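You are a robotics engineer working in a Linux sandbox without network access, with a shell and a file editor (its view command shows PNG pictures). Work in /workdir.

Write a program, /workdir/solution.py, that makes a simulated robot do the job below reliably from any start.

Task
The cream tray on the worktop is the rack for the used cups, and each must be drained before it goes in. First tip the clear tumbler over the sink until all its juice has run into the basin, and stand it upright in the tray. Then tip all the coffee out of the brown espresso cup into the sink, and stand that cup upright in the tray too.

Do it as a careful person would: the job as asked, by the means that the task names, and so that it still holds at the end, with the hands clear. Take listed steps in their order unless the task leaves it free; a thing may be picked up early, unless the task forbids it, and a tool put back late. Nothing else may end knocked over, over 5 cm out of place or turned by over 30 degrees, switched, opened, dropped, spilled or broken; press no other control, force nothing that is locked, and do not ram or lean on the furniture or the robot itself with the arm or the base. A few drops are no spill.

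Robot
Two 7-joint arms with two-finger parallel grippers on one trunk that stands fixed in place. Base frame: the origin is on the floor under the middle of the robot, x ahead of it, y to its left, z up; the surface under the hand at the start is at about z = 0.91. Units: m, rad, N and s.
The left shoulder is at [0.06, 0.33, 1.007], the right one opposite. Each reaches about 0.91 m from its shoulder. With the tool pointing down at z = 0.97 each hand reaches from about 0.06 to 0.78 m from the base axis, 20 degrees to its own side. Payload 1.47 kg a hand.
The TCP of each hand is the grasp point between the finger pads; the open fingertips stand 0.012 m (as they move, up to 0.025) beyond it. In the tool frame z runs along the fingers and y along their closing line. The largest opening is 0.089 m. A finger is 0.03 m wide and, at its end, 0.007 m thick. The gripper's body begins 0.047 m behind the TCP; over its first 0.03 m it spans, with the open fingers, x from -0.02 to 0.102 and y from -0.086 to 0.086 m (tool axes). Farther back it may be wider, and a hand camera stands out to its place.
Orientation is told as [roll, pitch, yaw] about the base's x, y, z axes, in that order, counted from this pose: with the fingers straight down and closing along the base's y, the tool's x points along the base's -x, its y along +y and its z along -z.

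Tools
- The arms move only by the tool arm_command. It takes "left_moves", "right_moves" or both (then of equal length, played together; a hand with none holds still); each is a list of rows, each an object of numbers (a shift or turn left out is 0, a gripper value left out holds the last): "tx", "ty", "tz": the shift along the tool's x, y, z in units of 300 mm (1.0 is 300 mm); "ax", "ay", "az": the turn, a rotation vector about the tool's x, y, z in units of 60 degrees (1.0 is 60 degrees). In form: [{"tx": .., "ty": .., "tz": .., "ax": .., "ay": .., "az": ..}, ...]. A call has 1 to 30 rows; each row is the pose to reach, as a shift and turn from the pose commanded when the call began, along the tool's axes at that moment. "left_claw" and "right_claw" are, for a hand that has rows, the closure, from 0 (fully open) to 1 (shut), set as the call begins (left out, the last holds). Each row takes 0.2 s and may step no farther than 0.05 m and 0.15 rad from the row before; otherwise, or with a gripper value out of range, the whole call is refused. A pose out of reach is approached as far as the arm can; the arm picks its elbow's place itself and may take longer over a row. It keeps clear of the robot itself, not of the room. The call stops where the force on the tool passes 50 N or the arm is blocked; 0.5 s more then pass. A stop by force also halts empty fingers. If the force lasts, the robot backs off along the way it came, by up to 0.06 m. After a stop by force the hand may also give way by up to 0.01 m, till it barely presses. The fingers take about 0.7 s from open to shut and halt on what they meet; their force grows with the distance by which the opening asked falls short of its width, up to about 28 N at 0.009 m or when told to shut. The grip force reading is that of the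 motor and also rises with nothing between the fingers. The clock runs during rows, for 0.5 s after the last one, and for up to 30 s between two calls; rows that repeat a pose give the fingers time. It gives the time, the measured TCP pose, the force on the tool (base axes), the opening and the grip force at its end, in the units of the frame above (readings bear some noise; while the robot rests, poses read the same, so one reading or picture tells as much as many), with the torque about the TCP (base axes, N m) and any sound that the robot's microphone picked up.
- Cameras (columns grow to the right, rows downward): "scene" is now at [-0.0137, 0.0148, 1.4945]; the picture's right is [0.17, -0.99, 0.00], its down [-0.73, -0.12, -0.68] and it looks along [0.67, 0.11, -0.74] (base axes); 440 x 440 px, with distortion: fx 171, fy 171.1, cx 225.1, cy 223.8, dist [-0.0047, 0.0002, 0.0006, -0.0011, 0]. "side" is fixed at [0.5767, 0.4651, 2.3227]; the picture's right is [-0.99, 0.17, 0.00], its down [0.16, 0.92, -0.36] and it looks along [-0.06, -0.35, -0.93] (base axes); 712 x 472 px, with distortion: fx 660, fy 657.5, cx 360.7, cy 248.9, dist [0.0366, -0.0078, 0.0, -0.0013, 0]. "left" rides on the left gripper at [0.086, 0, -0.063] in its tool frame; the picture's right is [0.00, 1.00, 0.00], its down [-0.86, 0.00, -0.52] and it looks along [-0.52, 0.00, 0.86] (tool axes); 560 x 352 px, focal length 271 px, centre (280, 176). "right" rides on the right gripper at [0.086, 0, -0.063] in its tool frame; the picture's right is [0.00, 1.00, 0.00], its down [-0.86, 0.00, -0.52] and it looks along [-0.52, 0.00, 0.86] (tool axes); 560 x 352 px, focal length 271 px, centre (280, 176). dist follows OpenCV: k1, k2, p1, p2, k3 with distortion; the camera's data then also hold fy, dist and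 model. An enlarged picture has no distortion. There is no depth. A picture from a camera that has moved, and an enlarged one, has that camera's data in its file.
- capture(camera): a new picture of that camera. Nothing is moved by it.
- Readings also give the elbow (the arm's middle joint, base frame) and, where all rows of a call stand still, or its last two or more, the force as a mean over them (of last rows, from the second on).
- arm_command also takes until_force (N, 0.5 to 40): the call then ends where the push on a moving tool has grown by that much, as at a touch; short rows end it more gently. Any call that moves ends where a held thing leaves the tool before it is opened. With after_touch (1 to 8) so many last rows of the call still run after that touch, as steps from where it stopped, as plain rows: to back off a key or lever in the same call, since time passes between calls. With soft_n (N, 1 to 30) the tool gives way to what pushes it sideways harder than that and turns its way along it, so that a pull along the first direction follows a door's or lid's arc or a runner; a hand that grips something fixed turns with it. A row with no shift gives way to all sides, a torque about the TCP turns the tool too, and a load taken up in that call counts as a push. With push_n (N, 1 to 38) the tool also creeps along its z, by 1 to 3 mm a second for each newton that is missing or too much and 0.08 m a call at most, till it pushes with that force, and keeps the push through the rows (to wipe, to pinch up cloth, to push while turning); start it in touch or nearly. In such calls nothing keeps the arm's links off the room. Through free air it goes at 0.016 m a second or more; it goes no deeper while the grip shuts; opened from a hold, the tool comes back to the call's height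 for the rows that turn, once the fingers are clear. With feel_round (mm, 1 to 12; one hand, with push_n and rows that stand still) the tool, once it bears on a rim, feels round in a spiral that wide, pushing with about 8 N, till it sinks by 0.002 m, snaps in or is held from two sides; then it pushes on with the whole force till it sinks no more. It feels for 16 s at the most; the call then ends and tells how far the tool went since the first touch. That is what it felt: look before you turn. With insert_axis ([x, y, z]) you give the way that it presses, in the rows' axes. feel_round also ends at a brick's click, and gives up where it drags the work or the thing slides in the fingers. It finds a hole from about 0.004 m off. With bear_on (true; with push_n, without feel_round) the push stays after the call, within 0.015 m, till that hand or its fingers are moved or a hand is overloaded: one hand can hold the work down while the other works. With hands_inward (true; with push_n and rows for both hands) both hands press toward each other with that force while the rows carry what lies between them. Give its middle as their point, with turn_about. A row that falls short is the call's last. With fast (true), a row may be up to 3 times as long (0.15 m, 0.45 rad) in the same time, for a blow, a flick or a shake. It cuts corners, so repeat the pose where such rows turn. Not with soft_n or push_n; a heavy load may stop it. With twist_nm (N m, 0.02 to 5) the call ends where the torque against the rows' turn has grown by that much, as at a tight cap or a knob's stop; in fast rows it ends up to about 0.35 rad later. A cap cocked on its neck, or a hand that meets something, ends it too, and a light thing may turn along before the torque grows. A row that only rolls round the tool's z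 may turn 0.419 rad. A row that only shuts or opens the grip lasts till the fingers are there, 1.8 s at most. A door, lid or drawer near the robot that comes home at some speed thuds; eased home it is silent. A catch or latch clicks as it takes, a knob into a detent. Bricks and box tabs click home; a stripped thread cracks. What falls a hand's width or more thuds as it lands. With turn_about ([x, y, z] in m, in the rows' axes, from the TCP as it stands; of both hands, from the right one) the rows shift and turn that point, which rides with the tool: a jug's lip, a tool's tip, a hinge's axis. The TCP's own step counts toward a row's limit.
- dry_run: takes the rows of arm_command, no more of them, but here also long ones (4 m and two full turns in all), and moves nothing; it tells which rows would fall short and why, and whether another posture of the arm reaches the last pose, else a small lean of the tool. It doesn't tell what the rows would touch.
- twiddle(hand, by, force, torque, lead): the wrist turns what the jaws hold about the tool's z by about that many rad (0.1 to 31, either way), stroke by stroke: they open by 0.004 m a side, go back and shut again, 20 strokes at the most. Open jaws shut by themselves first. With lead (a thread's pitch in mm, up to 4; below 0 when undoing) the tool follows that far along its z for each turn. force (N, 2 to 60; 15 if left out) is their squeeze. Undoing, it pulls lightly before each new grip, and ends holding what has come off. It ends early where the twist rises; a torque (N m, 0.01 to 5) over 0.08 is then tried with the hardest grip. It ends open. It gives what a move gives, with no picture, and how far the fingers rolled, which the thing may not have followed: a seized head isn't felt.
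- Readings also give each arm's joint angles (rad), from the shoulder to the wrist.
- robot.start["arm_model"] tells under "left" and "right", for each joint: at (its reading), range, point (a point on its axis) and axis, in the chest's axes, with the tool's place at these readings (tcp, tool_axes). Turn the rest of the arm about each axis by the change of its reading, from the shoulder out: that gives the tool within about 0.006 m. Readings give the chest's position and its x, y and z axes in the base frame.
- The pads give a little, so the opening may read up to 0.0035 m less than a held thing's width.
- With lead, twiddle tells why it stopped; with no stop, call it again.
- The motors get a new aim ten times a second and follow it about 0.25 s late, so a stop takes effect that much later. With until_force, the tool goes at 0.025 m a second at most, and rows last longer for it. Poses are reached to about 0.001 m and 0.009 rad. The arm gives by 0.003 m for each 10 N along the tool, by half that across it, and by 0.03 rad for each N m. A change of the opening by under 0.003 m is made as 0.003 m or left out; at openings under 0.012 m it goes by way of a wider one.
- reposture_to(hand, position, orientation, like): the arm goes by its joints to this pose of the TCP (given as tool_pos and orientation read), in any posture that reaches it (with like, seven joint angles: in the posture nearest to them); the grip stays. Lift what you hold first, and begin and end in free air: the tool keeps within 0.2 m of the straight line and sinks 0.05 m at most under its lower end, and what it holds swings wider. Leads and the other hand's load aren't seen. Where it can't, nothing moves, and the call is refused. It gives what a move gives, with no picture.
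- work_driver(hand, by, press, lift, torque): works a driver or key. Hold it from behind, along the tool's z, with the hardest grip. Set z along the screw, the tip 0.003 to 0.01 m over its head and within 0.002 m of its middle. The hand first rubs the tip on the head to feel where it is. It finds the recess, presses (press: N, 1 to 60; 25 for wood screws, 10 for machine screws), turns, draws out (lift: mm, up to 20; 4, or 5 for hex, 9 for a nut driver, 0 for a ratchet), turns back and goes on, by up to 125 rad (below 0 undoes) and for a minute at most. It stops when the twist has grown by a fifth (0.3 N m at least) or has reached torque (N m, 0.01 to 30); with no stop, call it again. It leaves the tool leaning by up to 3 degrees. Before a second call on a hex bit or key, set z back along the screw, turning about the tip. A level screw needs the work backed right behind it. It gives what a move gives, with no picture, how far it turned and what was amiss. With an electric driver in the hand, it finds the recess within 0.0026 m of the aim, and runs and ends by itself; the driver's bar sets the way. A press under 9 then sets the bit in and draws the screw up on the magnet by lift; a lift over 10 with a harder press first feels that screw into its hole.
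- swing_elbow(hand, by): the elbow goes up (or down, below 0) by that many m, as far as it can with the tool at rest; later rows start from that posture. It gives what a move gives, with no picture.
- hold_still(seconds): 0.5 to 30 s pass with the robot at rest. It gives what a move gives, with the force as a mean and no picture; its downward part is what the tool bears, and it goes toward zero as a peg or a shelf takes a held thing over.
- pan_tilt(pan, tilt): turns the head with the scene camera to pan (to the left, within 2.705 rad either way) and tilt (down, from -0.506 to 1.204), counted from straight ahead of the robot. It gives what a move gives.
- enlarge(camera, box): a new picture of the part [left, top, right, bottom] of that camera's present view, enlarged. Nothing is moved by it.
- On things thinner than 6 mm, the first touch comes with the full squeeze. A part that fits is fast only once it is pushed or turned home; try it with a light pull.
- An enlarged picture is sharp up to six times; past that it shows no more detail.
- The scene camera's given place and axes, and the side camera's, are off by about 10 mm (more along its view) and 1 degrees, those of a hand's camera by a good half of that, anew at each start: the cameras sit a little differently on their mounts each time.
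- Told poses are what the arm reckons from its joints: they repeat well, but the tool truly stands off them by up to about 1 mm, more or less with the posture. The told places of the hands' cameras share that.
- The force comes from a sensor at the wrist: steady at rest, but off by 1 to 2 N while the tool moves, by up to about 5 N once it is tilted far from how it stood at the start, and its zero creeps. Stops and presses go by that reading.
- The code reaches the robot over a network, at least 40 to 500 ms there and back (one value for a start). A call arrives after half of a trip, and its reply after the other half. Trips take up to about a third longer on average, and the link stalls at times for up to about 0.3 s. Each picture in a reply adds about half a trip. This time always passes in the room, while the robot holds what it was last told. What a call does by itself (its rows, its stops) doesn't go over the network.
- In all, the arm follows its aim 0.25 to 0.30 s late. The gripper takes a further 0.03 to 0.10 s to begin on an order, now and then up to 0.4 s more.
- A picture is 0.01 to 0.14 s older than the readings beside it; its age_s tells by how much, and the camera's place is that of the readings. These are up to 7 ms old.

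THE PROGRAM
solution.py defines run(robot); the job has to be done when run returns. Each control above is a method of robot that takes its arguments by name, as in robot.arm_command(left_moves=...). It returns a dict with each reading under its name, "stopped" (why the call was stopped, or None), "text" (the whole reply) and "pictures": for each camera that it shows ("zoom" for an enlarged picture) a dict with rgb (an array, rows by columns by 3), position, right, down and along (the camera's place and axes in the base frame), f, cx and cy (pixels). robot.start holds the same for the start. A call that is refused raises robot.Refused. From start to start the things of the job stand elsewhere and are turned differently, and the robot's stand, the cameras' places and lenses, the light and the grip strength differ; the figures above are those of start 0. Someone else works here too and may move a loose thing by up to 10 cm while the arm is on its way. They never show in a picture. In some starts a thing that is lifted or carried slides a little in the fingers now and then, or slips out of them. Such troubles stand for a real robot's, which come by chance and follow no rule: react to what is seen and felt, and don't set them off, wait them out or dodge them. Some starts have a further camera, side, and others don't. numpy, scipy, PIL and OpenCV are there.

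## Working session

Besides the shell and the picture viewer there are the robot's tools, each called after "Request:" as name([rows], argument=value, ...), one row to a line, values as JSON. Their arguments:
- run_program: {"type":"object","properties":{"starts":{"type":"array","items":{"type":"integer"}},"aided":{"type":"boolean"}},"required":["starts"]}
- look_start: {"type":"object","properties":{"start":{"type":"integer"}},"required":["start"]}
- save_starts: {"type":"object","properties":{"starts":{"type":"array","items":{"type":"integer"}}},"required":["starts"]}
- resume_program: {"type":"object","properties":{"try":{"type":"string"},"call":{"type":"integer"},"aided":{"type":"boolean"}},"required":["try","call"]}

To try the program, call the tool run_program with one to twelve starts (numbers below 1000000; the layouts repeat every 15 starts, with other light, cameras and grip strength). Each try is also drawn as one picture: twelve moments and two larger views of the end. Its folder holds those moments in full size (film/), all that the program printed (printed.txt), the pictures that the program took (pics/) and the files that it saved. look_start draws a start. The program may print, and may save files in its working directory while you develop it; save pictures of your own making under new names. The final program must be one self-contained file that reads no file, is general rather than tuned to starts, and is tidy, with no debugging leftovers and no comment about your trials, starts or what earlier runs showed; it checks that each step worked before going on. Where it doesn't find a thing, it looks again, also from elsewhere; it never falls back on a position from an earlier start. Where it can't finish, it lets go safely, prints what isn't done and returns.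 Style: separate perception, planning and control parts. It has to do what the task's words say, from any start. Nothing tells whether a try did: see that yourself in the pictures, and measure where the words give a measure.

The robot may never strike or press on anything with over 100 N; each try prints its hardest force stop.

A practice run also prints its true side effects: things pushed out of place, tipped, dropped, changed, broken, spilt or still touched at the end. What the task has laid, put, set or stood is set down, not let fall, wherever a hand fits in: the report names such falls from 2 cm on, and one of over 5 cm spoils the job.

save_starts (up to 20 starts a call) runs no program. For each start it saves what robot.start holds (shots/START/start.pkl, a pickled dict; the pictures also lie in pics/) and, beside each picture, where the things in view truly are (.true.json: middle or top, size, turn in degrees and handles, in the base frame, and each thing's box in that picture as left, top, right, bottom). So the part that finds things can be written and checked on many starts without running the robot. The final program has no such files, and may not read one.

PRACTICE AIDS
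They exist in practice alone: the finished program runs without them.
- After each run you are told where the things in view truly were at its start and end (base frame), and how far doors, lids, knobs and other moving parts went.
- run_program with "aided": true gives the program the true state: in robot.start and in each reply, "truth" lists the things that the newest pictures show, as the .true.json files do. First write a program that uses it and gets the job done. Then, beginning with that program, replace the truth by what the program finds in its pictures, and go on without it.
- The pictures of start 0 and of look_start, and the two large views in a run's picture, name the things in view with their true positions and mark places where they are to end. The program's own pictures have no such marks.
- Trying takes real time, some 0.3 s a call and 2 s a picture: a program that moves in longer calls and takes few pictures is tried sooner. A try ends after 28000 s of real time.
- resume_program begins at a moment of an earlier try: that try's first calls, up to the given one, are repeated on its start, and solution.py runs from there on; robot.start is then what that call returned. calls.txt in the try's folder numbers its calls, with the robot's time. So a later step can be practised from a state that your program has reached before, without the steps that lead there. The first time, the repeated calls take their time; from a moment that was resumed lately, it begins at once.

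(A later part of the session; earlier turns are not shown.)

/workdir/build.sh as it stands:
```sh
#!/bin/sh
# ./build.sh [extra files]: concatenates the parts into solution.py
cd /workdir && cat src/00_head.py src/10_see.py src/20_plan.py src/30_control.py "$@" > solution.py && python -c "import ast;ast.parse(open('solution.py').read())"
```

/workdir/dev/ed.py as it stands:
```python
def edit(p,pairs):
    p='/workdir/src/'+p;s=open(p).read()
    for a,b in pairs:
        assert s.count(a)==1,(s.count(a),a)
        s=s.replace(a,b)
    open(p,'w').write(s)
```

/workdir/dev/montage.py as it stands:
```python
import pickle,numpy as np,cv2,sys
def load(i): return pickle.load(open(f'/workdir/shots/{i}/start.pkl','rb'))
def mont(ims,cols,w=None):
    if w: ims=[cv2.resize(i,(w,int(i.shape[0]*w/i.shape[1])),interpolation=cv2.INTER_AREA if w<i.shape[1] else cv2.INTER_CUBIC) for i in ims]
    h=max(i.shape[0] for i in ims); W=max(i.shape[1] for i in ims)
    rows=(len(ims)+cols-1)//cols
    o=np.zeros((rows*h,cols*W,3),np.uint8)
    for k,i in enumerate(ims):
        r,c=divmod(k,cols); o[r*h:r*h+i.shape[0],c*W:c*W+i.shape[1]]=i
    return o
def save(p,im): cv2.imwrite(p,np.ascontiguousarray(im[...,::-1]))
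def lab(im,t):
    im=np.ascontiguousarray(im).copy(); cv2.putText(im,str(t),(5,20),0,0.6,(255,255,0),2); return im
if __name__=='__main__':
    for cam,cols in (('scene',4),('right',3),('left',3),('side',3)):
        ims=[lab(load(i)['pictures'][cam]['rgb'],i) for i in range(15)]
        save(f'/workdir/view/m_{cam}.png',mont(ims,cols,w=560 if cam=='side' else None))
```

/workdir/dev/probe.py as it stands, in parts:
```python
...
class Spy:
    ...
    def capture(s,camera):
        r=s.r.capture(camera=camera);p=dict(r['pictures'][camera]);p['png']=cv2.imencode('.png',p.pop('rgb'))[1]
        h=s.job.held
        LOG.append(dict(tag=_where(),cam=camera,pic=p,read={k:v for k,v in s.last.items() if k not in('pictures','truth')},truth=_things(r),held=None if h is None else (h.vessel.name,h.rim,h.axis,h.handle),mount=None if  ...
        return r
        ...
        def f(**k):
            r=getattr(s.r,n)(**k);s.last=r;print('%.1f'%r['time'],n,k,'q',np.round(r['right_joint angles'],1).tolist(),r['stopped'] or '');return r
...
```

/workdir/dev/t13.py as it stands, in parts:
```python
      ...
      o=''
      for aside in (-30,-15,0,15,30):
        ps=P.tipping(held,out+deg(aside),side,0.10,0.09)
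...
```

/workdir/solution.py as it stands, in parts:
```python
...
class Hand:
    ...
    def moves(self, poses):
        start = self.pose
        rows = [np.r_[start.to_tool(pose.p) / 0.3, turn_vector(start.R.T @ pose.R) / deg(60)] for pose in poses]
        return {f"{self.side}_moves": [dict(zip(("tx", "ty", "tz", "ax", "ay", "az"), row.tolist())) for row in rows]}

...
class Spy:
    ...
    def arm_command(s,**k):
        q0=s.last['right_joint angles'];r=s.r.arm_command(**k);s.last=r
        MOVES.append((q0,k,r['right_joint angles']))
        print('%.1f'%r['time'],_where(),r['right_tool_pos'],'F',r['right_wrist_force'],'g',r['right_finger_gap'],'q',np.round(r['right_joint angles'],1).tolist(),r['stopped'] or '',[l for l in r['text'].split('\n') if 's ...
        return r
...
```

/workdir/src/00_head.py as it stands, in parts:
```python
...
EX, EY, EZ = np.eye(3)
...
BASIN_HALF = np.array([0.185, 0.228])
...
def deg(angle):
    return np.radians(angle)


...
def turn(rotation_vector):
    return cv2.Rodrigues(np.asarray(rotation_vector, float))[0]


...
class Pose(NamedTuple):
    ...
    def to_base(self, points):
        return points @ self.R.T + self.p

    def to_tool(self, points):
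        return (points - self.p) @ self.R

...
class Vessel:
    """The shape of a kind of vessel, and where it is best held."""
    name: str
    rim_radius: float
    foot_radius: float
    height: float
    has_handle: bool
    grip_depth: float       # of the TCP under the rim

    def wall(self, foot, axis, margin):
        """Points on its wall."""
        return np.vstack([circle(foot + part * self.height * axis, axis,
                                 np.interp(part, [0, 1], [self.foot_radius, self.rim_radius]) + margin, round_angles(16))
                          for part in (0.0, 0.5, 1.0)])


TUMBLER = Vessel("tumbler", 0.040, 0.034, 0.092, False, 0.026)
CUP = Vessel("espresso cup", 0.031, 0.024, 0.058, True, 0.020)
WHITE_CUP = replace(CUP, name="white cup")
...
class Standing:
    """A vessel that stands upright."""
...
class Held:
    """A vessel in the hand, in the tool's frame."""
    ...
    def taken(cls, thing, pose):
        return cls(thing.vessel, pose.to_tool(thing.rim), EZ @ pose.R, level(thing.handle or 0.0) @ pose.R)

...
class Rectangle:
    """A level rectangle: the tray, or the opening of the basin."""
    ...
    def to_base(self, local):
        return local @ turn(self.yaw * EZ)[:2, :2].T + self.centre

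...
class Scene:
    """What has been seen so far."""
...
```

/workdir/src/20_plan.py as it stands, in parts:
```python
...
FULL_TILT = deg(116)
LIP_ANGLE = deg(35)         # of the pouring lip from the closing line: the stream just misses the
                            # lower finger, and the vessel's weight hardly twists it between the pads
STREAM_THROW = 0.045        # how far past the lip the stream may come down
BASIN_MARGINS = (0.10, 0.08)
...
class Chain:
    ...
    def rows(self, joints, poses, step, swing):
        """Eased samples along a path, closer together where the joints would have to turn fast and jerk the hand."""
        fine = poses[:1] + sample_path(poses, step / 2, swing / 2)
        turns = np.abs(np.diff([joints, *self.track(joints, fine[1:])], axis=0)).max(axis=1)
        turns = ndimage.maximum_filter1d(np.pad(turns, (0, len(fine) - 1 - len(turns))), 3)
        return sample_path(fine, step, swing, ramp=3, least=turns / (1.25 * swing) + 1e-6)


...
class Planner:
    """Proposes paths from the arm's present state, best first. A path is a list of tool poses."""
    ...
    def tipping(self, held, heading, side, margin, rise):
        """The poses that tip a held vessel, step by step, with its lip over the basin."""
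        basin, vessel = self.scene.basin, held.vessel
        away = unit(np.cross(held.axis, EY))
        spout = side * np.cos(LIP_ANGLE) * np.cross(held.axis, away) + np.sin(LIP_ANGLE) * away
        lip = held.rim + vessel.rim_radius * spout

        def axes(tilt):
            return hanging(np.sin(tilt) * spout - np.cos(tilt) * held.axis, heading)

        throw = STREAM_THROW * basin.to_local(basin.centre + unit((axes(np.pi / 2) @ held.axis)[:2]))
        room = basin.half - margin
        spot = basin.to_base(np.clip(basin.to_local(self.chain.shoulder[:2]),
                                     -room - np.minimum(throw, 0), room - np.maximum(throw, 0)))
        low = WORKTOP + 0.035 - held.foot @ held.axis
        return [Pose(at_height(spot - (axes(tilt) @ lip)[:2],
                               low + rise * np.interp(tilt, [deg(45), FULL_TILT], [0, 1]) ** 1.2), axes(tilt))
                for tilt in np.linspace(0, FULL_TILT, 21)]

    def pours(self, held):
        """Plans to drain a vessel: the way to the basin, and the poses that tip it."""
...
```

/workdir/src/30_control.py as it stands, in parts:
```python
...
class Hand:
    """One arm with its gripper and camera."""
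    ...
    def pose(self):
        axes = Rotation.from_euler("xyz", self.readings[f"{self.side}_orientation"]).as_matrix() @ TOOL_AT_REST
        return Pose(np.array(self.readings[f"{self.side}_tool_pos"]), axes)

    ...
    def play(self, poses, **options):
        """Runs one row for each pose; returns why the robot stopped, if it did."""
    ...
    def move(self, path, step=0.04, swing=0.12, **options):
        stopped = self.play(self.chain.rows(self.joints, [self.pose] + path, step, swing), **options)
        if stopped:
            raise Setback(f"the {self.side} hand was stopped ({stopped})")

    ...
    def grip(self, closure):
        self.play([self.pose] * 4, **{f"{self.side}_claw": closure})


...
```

```bash
cd /workdir && sed -n 10,34p runs/011_start24/calls.txt; python - <<'E'
import pickle
M=pickle.load(open('/workdir/runs/011_start24/moves.pkl','rb'))
tips=[k for q,k,_ in M if len(k.get('right_moves',[]))==30][0]
i=[n for n,(q,k,_) in enumerate(M) if k is tips][0]
a,b,c=M[i][1],M[i+1][1],M[i+2][1]
print(len(a['right_moves']),len(b['right_moves']),len(c['right_moves']))
open('/workdir/solution.py','w').write(f'''
def show(t,r): print(t,r["time"],r["right_finger_gap"],r["right_grip_force"],r["right_wrist_force"],r["right_wrist_torque"],r["stopped"])
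def run(robot):
    show("start",robot.start)
    show("again",robot.arm_command(right_moves=[dict(tx=0.0)]*3,right_claw=1.0))
    show("0.9",robot.arm_command(right_moves=[dict(tx=0.0)]*3,right_claw=0.9))
    show("1.0",robot.arm_command(right_moves=[dict(tx=0.0)]*3,right_claw=1.0))
''')
E
```

```text
10 15.4 s arm_command
11 15.5 s capture
12 15.6 s dry_run
13 20.3 s arm_command
14 20.3 s capture
15 22.0 s arm_command
16 23.4 s arm_command
17 23.5 s capture
18 24.1 s dry_run
19 26.6 s arm_command
20 26.6 s capture
21 29.4 s arm_command
22 29.5 s capture
23 32.1 s arm_command
24 32.1 s capture
25 34.8 s arm_command
26 34.9 s capture
27 37.7 s arm_command
28 37.8 s capture
29 45.0 s arm_command
30 47.0 s arm_command
31 53.0 s arm_command
32 55.2 s arm_command
33 57.2 s arm_command
34 60.9 s arm_command
30 8 27
```

Request:
resume_program(try="011_start24", call=28, aided=true)

```text
start 24: the program ran to its end; ended at 42 s after 3 calls; force stops 0; side effects: water glass is still touched; picture: runs/012_start24/film.png
truly, at the start (base frame, m): tumbler middle [0.505, -0.138, 0.956], turned 53.0 degrees; sink bowl middle [0.634, 0.35, 0.752], turned -90.0 degrees; bread tray middle [0.696, -0.15, 0.93], turned 90.0 degrees; espresso cup middle [0.531, -0.025, 0.939], turned 24.0 degrees; espresso cup middle [0.486, -0.361, 0.939], turned 90.0 degrees
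truly, at the end (base frame, m): tumbler middle [0.585, 0.186, 0.99], turned 60.0 degrees; sink bowl middle [0.634, 0.35, 0.752], turned -90.0 degrees; bread tray middle [0.696, -0.15, 0.93], turned 90.0 degrees; espresso cup middle [0.531, -0.025, 0.939], turned 24.0 degrees; tap lever middle [0.867, 0.29, 0.982], turned to -0.0 degrees (shut 0.0, open 40.0); tap spout middle [0.789, 0.35, 1.182], turned to 0.0 degrees (shut 0.0, open 60.0); soap dispenser pump middle [0.84, 0.01, 1.068], slid to -0.0 (shut 0.0, open 0.013); soap dispenser middle [0.84, 0.0, 0.978], turned -90.0 degrees
truly, parts that move: kettle lid turns from 0 (shut) to 82 (open) degrees: -0 at the start, -0 to -0 on the way, -0 at the end; kettle switch turns from 0 (shut) to 14 (open) degrees: 0 at the start, 0 to 0 on the way, 0 at the end; soap dispenser pump slides from 0 (shut) to 13 (open) mm: -0 at the start, -0 to -0 on the way, -0 at the end; top drawer slides from 0 (shut) to 475 (open) mm: 0 at the start, 0 to 0 on the way, 0 at the end; second drawer slides from 0 (shut) to 475 (open) mm: 0 at the start, 0 to 0 on the way, 0 at the end; tap lever turns from 0 (shut) to 40 (open) degrees: -0 at the start, -0 to -0 on the way, -0 at the end; tap spout turns from 0 (shut) to 60 (open) degrees: 0 at the start, 0 to 0 on the way, 0 at the end
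start 37.8 0.0789 21.2 [1.0, 0.1, -3.9] [0.01, 0.06, 0.01] None
again 39.0 0.0789 20.0 [1.2, 0.1, -3.7] [0.0, 0.11, 0.02] None
0.9 40.3 0.0789 21.1 [1.2, 0.0, -3.7] [0.01, 0.1, 0.02] None
1.0 41.5 0.0789 20.6 [1.1, 0.0, -3.6] [0.01, 0.1, 0.03] None
```

```bash
cd /workdir && cat > solution.py <<'E'
def show(t,r): print(t,r["time"],r["right_finger_gap"],r["right_grip_force"],r["right_wrist_force"],r["right_wrist_torque"],r["stopped"],[(t["centre"],t["tilt"]) for t in r.get("truth",[]) if t["name"]=="tumbler"])
def run(robot):
    show("start",robot.start)
    for c in (0.0,1.0,0.0,0.16,0.2,0.25,0.5,1.0):
        show(c,robot.arm_command(right_moves=[dict(tx=0.0)]*3,right_claw=c))
E
```

```text
(no output)
```

Request:
resume_program(try="011_start24", call=15, aided=true)

```text
start 24: the program ran to its end; ended at 33 s after 8 calls; force stops 0; side effects: water glass is still touched; picture: runs/013_start24/film.png
truly, at the start (base frame, m): tumbler middle [0.505, -0.138, 0.956], turned 53.0 degrees; sink bowl middle [0.634, 0.35, 0.752], turned -90.0 degrees; bread tray middle [0.696, -0.15, 0.93], turned 90.0 degrees; espresso cup middle [0.531, -0.025, 0.939], turned 24.0 degrees; espresso cup middle [0.486, -0.361, 0.939], turned 90.0 degrees
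truly, at the end (base frame, m): tumbler middle [0.505, -0.138, 0.956], turned 52.0 degrees; sink bowl middle [0.634, 0.35, 0.752], turned -90.0 degrees; bread tray middle [0.696, -0.15, 0.93], turned 90.0 degrees; espresso cup middle [0.531, -0.025, 0.939], turned 24.0 degrees; espresso cup middle [0.486, -0.361, 0.939], turned 90.0 degrees; top drawer middle [0.564, -0.379, 0.787], slid to 0.0 (shut 0.0, open 0.475); soap dispenser middle [0.84, 0.0, 0.978], turned -90.0 degrees; soap dispenser pump middle [0.84, 0.01, 1.068], slid to -0.0 (shut 0.0, open 0.013); kettle base middle [0.67, -0.482, 0.921], turned -90.0 degrees; kettle middle [0.67, -0.513, 1.024], turned -90.0 degrees; kettle switch middle [0.573, -0.537, 0.948], turned to 0.0 degrees (shut 0.0, open 14.0); kettle lid middle [0.671, -0.485, 1.125], turned to -0.0 degrees (shut 0.0, open 82.0); second drawer middle [0.564, -0.379, 0.641], slid to 0.0 (shut 0.0, open 0.475)
truly, parts that move: kettle lid turns from 0 (shut) to 82 (open) degrees: -0 at the start, -0 to -0 on the way, -0 at the end; kettle switch turns from 0 (shut) to 14 (open) degrees: 0 at the start, 0 to 0 on the way, 0 at the end; soap dispenser pump slides from 0 (shut) to 13 (open) mm: -0 at the start, -0 to -0 on the way, -0 at the end; top drawer slides from 0 (shut) to 475 (open) mm: 0 at the start, 0 to 0 on the way, 0 at the end; second drawer slides from 0 (shut) to 475 (open) mm: 0 at the start, 0 to 0 on the way, 0 at the end
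start 22.0 0.0789 21.3 [1.0, -0.5, 1.7] [0.05, 0.02, 0.05] None [([0.505, -0.138, 0.956], 0)]
0.0 23.4 0.0888 0.2 [1.0, 0.3, -0.4] [-0.03, 0.09, -0.01] None [([0.505, -0.138, 0.956], 0)]
1.0 24.8 0.0789 21.2 [1.2, 0.0, -0.5] [-0.01, 0.1, 0.01] None [([0.505, -0.138, 0.956], 0)]
0.0 26.2 0.0888 0.1 [1.3, 0.0, -0.5] [0.01, 0.11, 0.02] None [([0.505, -0.138, 0.956], 0)]
0.16 28.3 0.0789 19.8 [1.1, -0.1, -0.4] [0.01, 0.1, 0.02] None [([0.505, -0.138, 0.956], 0)]
0.2 29.5 0.0789 20.4 [1.1, 0.1, -0.4] [-0.01, 0.09, 0.01] None [([0.505, -0.138, 0.956], 0)]
0.25 30.7 0.0789 20.0 [1.2, 0.0, -0.1] [0.0, 0.12, 0.01] None [([0.505, -0.138, 0.956], 0)]
0.5 31.9 0.0789 20.3 [1.2, 0.1, -0.5] [-0.01, 0.08, 0.0] None [([0.505, -0.138, 0.956], 0)]
1.0 33.1 0.0789 20.3 [0.9, -0.1, -0.4] [0.02, 0.05, 0.03] None [([0.505, -0.138, 0.956], 0)]
```

```bash
cd /workdir && cat > dev/exp4.py <<'E'

def run(robot):
    hand=Hand(robot,'right') if 'arm_model' in robot.start else None
    if hand is None:
        hand=Hand.__new__(Hand);hand.robot,hand.side,hand.readings=robot,'right',robot.start
    P=hand.pose
    def to(P,rows): return [Pose(P.to_base(np.array([r['tx'],r['ty'],r['tz']])*0.3),P.R@turn(np.array([r['ax'],r['ay'],r['az']])*deg(60))) for r in rows]
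    A=to(P,ROWS_A);B=to(A[-1],ROWS_B);poses=A+B
    for k in [*range(0,24,6),*range(24,38,2)]:
        n=6 if k<24 else 2
        st=hand.play(poses[k:k+n]);r=robot.capture(camera='right')
        t=[t for t in r['truth'] if t['name']=='tumbler']
        print(k,hand.readings['time'],np.round(hand.pose.p,3),hand.gap,hand.readings['right_grip_force'],hand.readings['right_wrist_force'],st,[(np.round(hand.pose.to_tool(np.array(x['centre']))*1e3,1),x['tilt']) for x in t])
        if st: break
E
python - <<'E'
import pickle
M=pickle.load(open('/workdir/runs/011_start24/moves.pkl','rb'))
i=[n for n,(q,k,_) in enumerate(M) if len(k.get('right_moves',[]))==30][0]
open('/tmp/rows.py','w').write(f"\nROWS_A={M[i][1]['right_moves']}\nROWS_B={M[i+1][1]['right_moves']}\n")
E
./build.sh /tmp/rows.py dev/exp4.py
```

```text
(no output)
```

Request:
resume_program(try="011_start24", call=28, aided=true)

```text
start 24: the program ran to its end; ended at 54 s after 22 calls; force stops 0; side effects: water glass tipped; water glass is still touched; picture: runs/014_start24/film.png
truly, at the start (base frame, m): tumbler middle [0.505, -0.138, 0.956], turned 53.0 degrees; sink bowl middle [0.634, 0.35, 0.752], turned -90.0 degrees; bread tray middle [0.696, -0.15, 0.93], turned 90.0 degrees; espresso cup middle [0.531, -0.025, 0.939], turned 24.0 degrees; espresso cup middle [0.486, -0.361, 0.939], turned 90.0 degrees
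truly, at the end (base frame, m): tumbler middle [0.601, 0.258, 1.058], turned -152.0 degrees; sink bowl middle [0.634, 0.35, 0.752], turned -90.0 degrees; bread tray middle [0.696, -0.15, 0.93], turned 90.0 degrees; espresso cup middle [0.531, -0.025, 0.939], turned 24.0 degrees; tap spout middle [0.789, 0.35, 1.182], turned to 0.0 degrees (shut 0.0, open 60.0); tap lever middle [0.867, 0.29, 0.982], turned to -0.0 degrees (shut 0.0, open 40.0); soap dispenser pump middle [0.84, 0.01, 1.068], slid to -0.0 (shut 0.0, open 0.013); soap dispenser middle [0.84, 0.0, 0.978], turned -90.0 degrees
truly, parts that move: tap lever turns from 0 (shut) to 40 (open) degrees: -0 at the start, -0 to -0 on the way, -0 at the end; tap spout turns from 0 (shut) to 60 (open) degrees: 0 at the start, 0 to 0 on the way, 0 at the end; soap dispenser pump slides from 0 (shut) to 13 (open) mm: -0 at the start, -0 to -0 on the way, -0 at the end
0 39.6 [0.597 0.177 1.012] 0.0789 20.5 [0.6, 0.0, -3.7] None [(array([-9.9, -1.1, 18.3]), 13)]
6 41.6 [0.616 0.18  1.01 ] 0.0789 21.1 [0.5, -0.3, -3.6] None [(array([-9.9,  0.2, 18.5]), 27)]
12 43.5 [0.632 0.189 1.011] 0.0789 20.9 [0.4, -0.2, -3.5] None [(array([-9.8, -1.1, 19.1]), 42)]
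18 45.6 [0.636 0.204 1.026] 0.0789 21.2 [2.3, 0.1, -4.0] None [(array([-8.9, -0.2, 18.4]), 62)]
24 46.9 [0.633 0.21  1.037] 0.0789 20.8 [1.1, 0.1, -4.2] None [(array([-8.9, -0.1, 17.8]), 69)]
26 48.2 [0.63  0.212 1.048] 0.0784 20.9 [1.5, 0.2, -4.4] None [(array([ 3. , -0.6, 24.6]), 67)]
28 49.4 [0.625 0.214 1.057] 0.0784 20.6 [2.0, 0.1, -5.0] None [(array([ 4.3, -0.5, 24.7]), 74)]
30 50.5 [0.62  0.218 1.068] 0.0784 20.6 [1.4, -0.2, -3.9] None [(array([15.3, -1.4, 25.4]), 73)]
32 51.6 [0.613 0.218 1.08 ] 0.0768 16.8 [2.2, -0.3, -4.2] None [(array([49.1, -3.3, 13.4]), 56)]
34 52.7 [0.606 0.221 1.093] 0.0743 16.0 [2.4, -0.4, -4.1] None [(array([54.3, -7. , 12.8]), 55)]
36 54.2 [0.601 0.22  1.099] 0.0743 20.0 [1.9, -0.2, -4.4] None [(array([54.7, -5.7, 11.4]), 55)]
```

```bash
cd /workdir/dev && python - <<'E'
from ed import edit
edit('00_head.py',[
('''    grip_depth: float       # of the TCP under the rim
''','''    grip_depth: float       # of the TCP under the rim
    lip_angle: float        # of the pouring lip from the closing line: enough for the stream to miss the lower
                            # finger, but little, since the weight twists a tipped vessel between the pads by it
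'''),
('False, 0.026)','False, 0.026, deg(10))'),('True, 0.020)','True, 0.020, deg(30))')])
edit('20_plan.py',[
('''LIP_ANGLE = deg(35)         # of the pouring lip from the closing line: the stream just misses the
                            # lower finger, and the vessel's weight hardly twists it between the pads
''',''),
("side * np.cos(LIP_ANGLE) * np.cross(held.axis, away) + np.sin(LIP_ANGLE) * away","side * np.cos(vessel.lip_angle) * np.cross(held.axis, away) + np.sin(vessel.lip_angle) * away")])
E
sed -i 's/for aside in (-30,-15,0,15,30)/for aside in (-45,-30,-15,0,15,30,45)/' t13.py; python t13.py "[0,1,2,9,10,12,13]" | grep -A2 tumbler | grep -v '^--'
cat > exp5.py <<'E'

def run(robot):
    robot.start.update(EXTRA)
    hand=Hand(robot,'right')
    t=[t for t in robot.capture(camera='right')['truth'] if t['name']=='tumbler'][0]
    held=Held.taken(Standing(TUMBLER,np.array(t['centre'])-0.046*EZ),hand.pose)
    sc=Scene(Rectangle(np.array([0.634,0.35]),0.,BASIN_HALF))
    path,poses=next(Planner(hand.chain,sc,hand.pose,hand.joints).pours(held))
    hand.move(path,step=0.016,swing=0.08)
    for a,b in ((1,9),(9,11),(11,12),(12,13),(13,14),(14,15),(15,16),(16,18),(18,21),(20,21)):
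        hand.move(poses[a:b],step=0.02,swing=0.08);r=robot.capture(camera='right')
        t=[t for t in r['truth'] if t['name']=='tumbler']
        print(b,hand.readings['time'],np.round(hand.pose.p,3),hand.gap,hand.readings['right_grip_force'],[(np.round(hand.pose.to_tool(np.array(x['centre']))*1e3,1),x['tilt']) for x in t])
    hand.move(poses[::-1]);robot.capture(camera='right')
    hand.grip(1.0)
E
python - <<'E'
import pickle
s=pickle.load(open('/workdir/shots/24/start.pkl','rb'))
open('/tmp/rows.py','w').write("\nEXTRA=%r\n"%{k:s[k] for k in('arm_model','chest position','chest axes')})
E
cd ..; ./build.sh /tmp/rows.py dev/exp5.py
```

```text
0 tumbler [0.583 0.3  ]
  side 1  | -45 ++ 0.07 0.09 d0.0 | -30 ++ 0.07 0.11 d0.0 | -15 -- 0.07 0.38 d0.1 |   0 -- 0.07 0.09 d0.0 |  15 -- 0.12 0.24 d0.1 |  30 -+ 0.15 0.16 d0.0 |  45 -+ 0.17 0.12 d0.0
  side -1  | -45 -+ 0.22 0.11 d0.0 | -30 -+ 0.13 0.13 d0.0 | -15 -+ 0.09 0.19 d0.1 |   0 -- 0.07 0.66 d2.5 |  15 -- 0.10 0.09 d0.1 |  30 +- 0.12 0.13 d0.0 |  45 -+ 0.15 0.09 d0.0
1 tumbler [0.684 0.35 ]
  side 1  | -45 ++ 0.08 0.09 d0.0 | -30 ++ 0.08 0.11 d0.0 | -15 +- 0.08 0.35 d0.1 |   0 -- 0.09 0.16 d0.1 |  15 -- 0.10 0.17 d0.0 |  30 -+ 0.36 0.15 d0.1 |  45 -+ 0.36 0.24 d0.1
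  side -1  | -45 -+ 0.21 0.15 d0.2 | -30 -+ 0.29 0.21 d0.5 | -15 -+ 0.09 0.40 d0.0 |   0 -- 0.08 0.09 d0.1 |  15 -- 0.08 0.11 d0.1 |  30 ++ 0.08 0.12 d0.0 |  45 -+ 0.10 0.09 d0.0
2 tumbler [0.633 0.3  ]
  side 1  | -45 +- 0.08 0.09 d0.0 | -30 +- 0.06 0.11 d0.0 | -15 -+ 0.07 0.31 d0.1 |   0 -- 0.09 0.10 d0.1 |  15 -+ 0.09 0.11 d0.1 |  30 -- 0.13 0.18 d0.0 |  45 -+ 0.16 0.12 d0.0
  side -1  | -45 -+ 0.09 0.12 d0.0 | -30 -+ 0.07 0.15 d0.0 | -15 -+ 0.06 0.24 d0.1 |   0 -+ 0.07 0.19 d0.1 |  15 -- 0.09 0.11 d0.1 |  30 ++ 0.10 0.13 d0.0 |  45 -- 0.09 0.09 d0.0
9 tumbler [0.633 0.35 ]
  side 1  | -45 ++ 0.08 0.09 d0.0 | -30 ++ 0.07 0.11 d0.0 | -15 -+ 0.07 0.25 d0.1 |   0 -+ 0.09 0.21 d0.2 |  15 -- 0.12 0.08 d0.1 |  30 -- 0.14 0.14 d0.0 |  45 -- 0.40 0.19 d0.3
  side -1  | -45 -+ 0.34 0.23 d0.7 | -30 -+ 0.09 0.16 d0.0 | -15 -+ 0.07 0.26 d0.1 |   0 -+ 0.07 0.19 d0.1 |  15 -+ 0.08 0.09 d0.1 |  30 +- 0.08 0.13 d0.0 |  45 +- 0.10 0.09 d0.0
10 tumbler [0.633 0.25 ]
  side 1  | -45 ++ 0.07 0.09 d0.0 | -30 ++ 0.07 0.13 d0.0 | -15 ++ 0.07 0.32 d0.1 |   0 -+ 0.11 0.09 d0.1 |  15 -+ 0.14 0.25 d0.1 |  30 -+ 0.16 0.15 d0.0 |  45 -+ 0.17 0.11 d0.0
  side -1  | -45 -+ 0.09 0.12 d0.0 | -30 -+ 0.08 0.15 d0.0 | -15 -+ 0.07 0.25 d0.1 |   0 -+ 0.07 0.16 d0.1 |  15 -+ 0.10 0.17 d0.1 |  30 ++ 0.13 0.12 d0.0 |  45 ++ 0.16 0.09 d0.0
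12 tumbler [0.633 0.35 ]
  side 1  | -45 ++ 0.09 0.09 d0.0 | -30 ++ 0.08 0.11 d0.0 | -15 ++ 0.08 0.12 d0.1 |   0 -+ 0.11 0.09 d0.1 |  15 -+ 0.13 0.35 d0.0 |  30 -- 0.15 0.16 d0.0 |  45 -- 0.44 0.19 d0.3
  side -1  | -45 -+ 0.17 0.18 d0.9 | -30 -+ 0.09 0.16 d0.0 | -15 -+ 0.08 0.26 d0.1 |   0 -+ 0.07 0.18 d0.1 |  15 -+ 0.08 0.09 d0.1 |  30 ++ 0.08 0.13 d0.0 |  45 +- 0.10 0.09 d0.0
13 tumbler [0.684 0.35 ]
  side 1  | -45 +- 0.10 0.09 d0.0 | -30 +- 0.09 0.13 d0.0 | -15 -- 0.09 0.21 d0.1 |   0 -- 0.11 0.09 d0.1 |  15 -+ 0.15 0.17 d0.7 |  30 -+ 0.40 0.18 d0.6 |  45 -- 0.40 0.24 d0.4
  side -1  | -45 -+ 0.23 0.15 d0.2 | -30 -+ 0.31 0.19 d0.3 | -15 -+ 0.10 0.14 d0.1 |   0 -- 0.08 0.09 d0.1 |  15 +- 0.08 0.65 d2.7 |  30 ++ 0.09 0.10 d0.0 |  45 -+ 0.11 0.09 d0.0
```

Request:
resume_program(try="011_start24", call=28, aided=true)

```text
start 24: the program ran to its end; ended at 64 s after 25 calls; force stops 0; side effects: water glass is still touched; picture: runs/015_start24/film.png
truly, at the start (base frame, m): tumbler middle [0.505, -0.138, 0.956], turned 53.0 degrees; sink bowl middle [0.634, 0.35, 0.752], turned -90.0 degrees; bread tray middle [0.696, -0.15, 0.93], turned 90.0 degrees; espresso cup middle [0.531, -0.025, 0.939], turned 24.0 degrees; espresso cup middle [0.486, -0.361, 0.939], turned 90.0 degrees
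truly, at the end (base frame, m): tumbler middle [0.601, 0.184, 0.991], turned 62.0 degrees; sink bowl middle [0.634, 0.35, 0.752], turned -90.0 degrees; bread tray middle [0.696, -0.15, 0.93], turned 90.0 degrees; espresso cup middle [0.531, -0.025, 0.939], turned 24.0 degrees; tap lever middle [0.867, 0.29, 0.982], turned to -0.0 degrees (shut 0.0, open 40.0); soap dispenser pump middle [0.84, 0.01, 1.068], slid to -0.0 (shut 0.0, open 0.013); soap dispenser middle [0.84, 0.0, 0.978], turned -90.0 degrees; tap spout middle [0.789, 0.35, 1.182], turned to 0.0 degrees (shut 0.0, open 60.0)
truly, parts that move: tap lever turns from 0 (shut) to 40 (open) degrees: -0 at the start, -0 to -0 on the way, -0 at the end; tap spout turns from 0 (shut) to 60 (open) degrees: 0 at the start, 0 to 0 on the way, 0 at the end; soap dispenser pump slides from 0 (shut) to 13 (open) mm: -0 at the start, -0 to -0 on the way, -0 at the end
9 43.4 [0.632 0.197 1.012] 0.0789 20.7 [(array([-9.4, -0.2, 18. ]), 46)]
11 45.1 [0.632 0.203 1.023] 0.0789 21.0 [(array([-9.9, -0. , 17.7]), 58)]
12 46.8 [0.629 0.204 1.03 ] 0.0789 20.9 [(array([-9.3, -0.4, 18.2]), 64)]
13 48.4 [0.628 0.206 1.036] 0.0789 20.4 [(array([-9.1, -0. , 17.3]), 70)]
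14 49.9 [0.625 0.209 1.044] 0.0789 21.2 [(array([-9. , -0.4, 17.8]), 75)]
15 51.5 [0.622 0.211 1.052] 0.0789 20.7 [(array([-9. , -1.3, 17.9]), 81)]
16 52.8 [0.618 0.212 1.058] 0.0784 20.3 [(array([-7.2, -1.4, 18.1]), 85)]
18 54.5 [0.61  0.214 1.076] 0.0784 20.1 [(array([-6.5, -1.8, 18.7]), 97)]
21 56.5 [0.596 0.218 1.101] 0.0784 20.5 [(array([-7.1, -0.9, 18.6]), 114)]
21 57.4 [0.596 0.218 1.101] 0.0784 19.9 [(array([-6.8, -1.2, 18.6]), 114)]
```

```bash
cd /workdir && cat > dev/pics.py <<'E'
from montage import *
import glob,sys,cv2
fs=sorted(glob.glob(f'/workdir/runs/{sys.argv[1]}/pics/*_{sys.argv[2]}.png'))
fs=eval('fs'+sys.argv[3])
save('/workdir/view/sheet.png',mont([lab(cv2.imread(f)[...,::-1].copy(),f.split('/')[-1]) for f in fs],3))
E
python dev/pics.py 015_start24 right "[-9:]"
```

```text
(no output)
```

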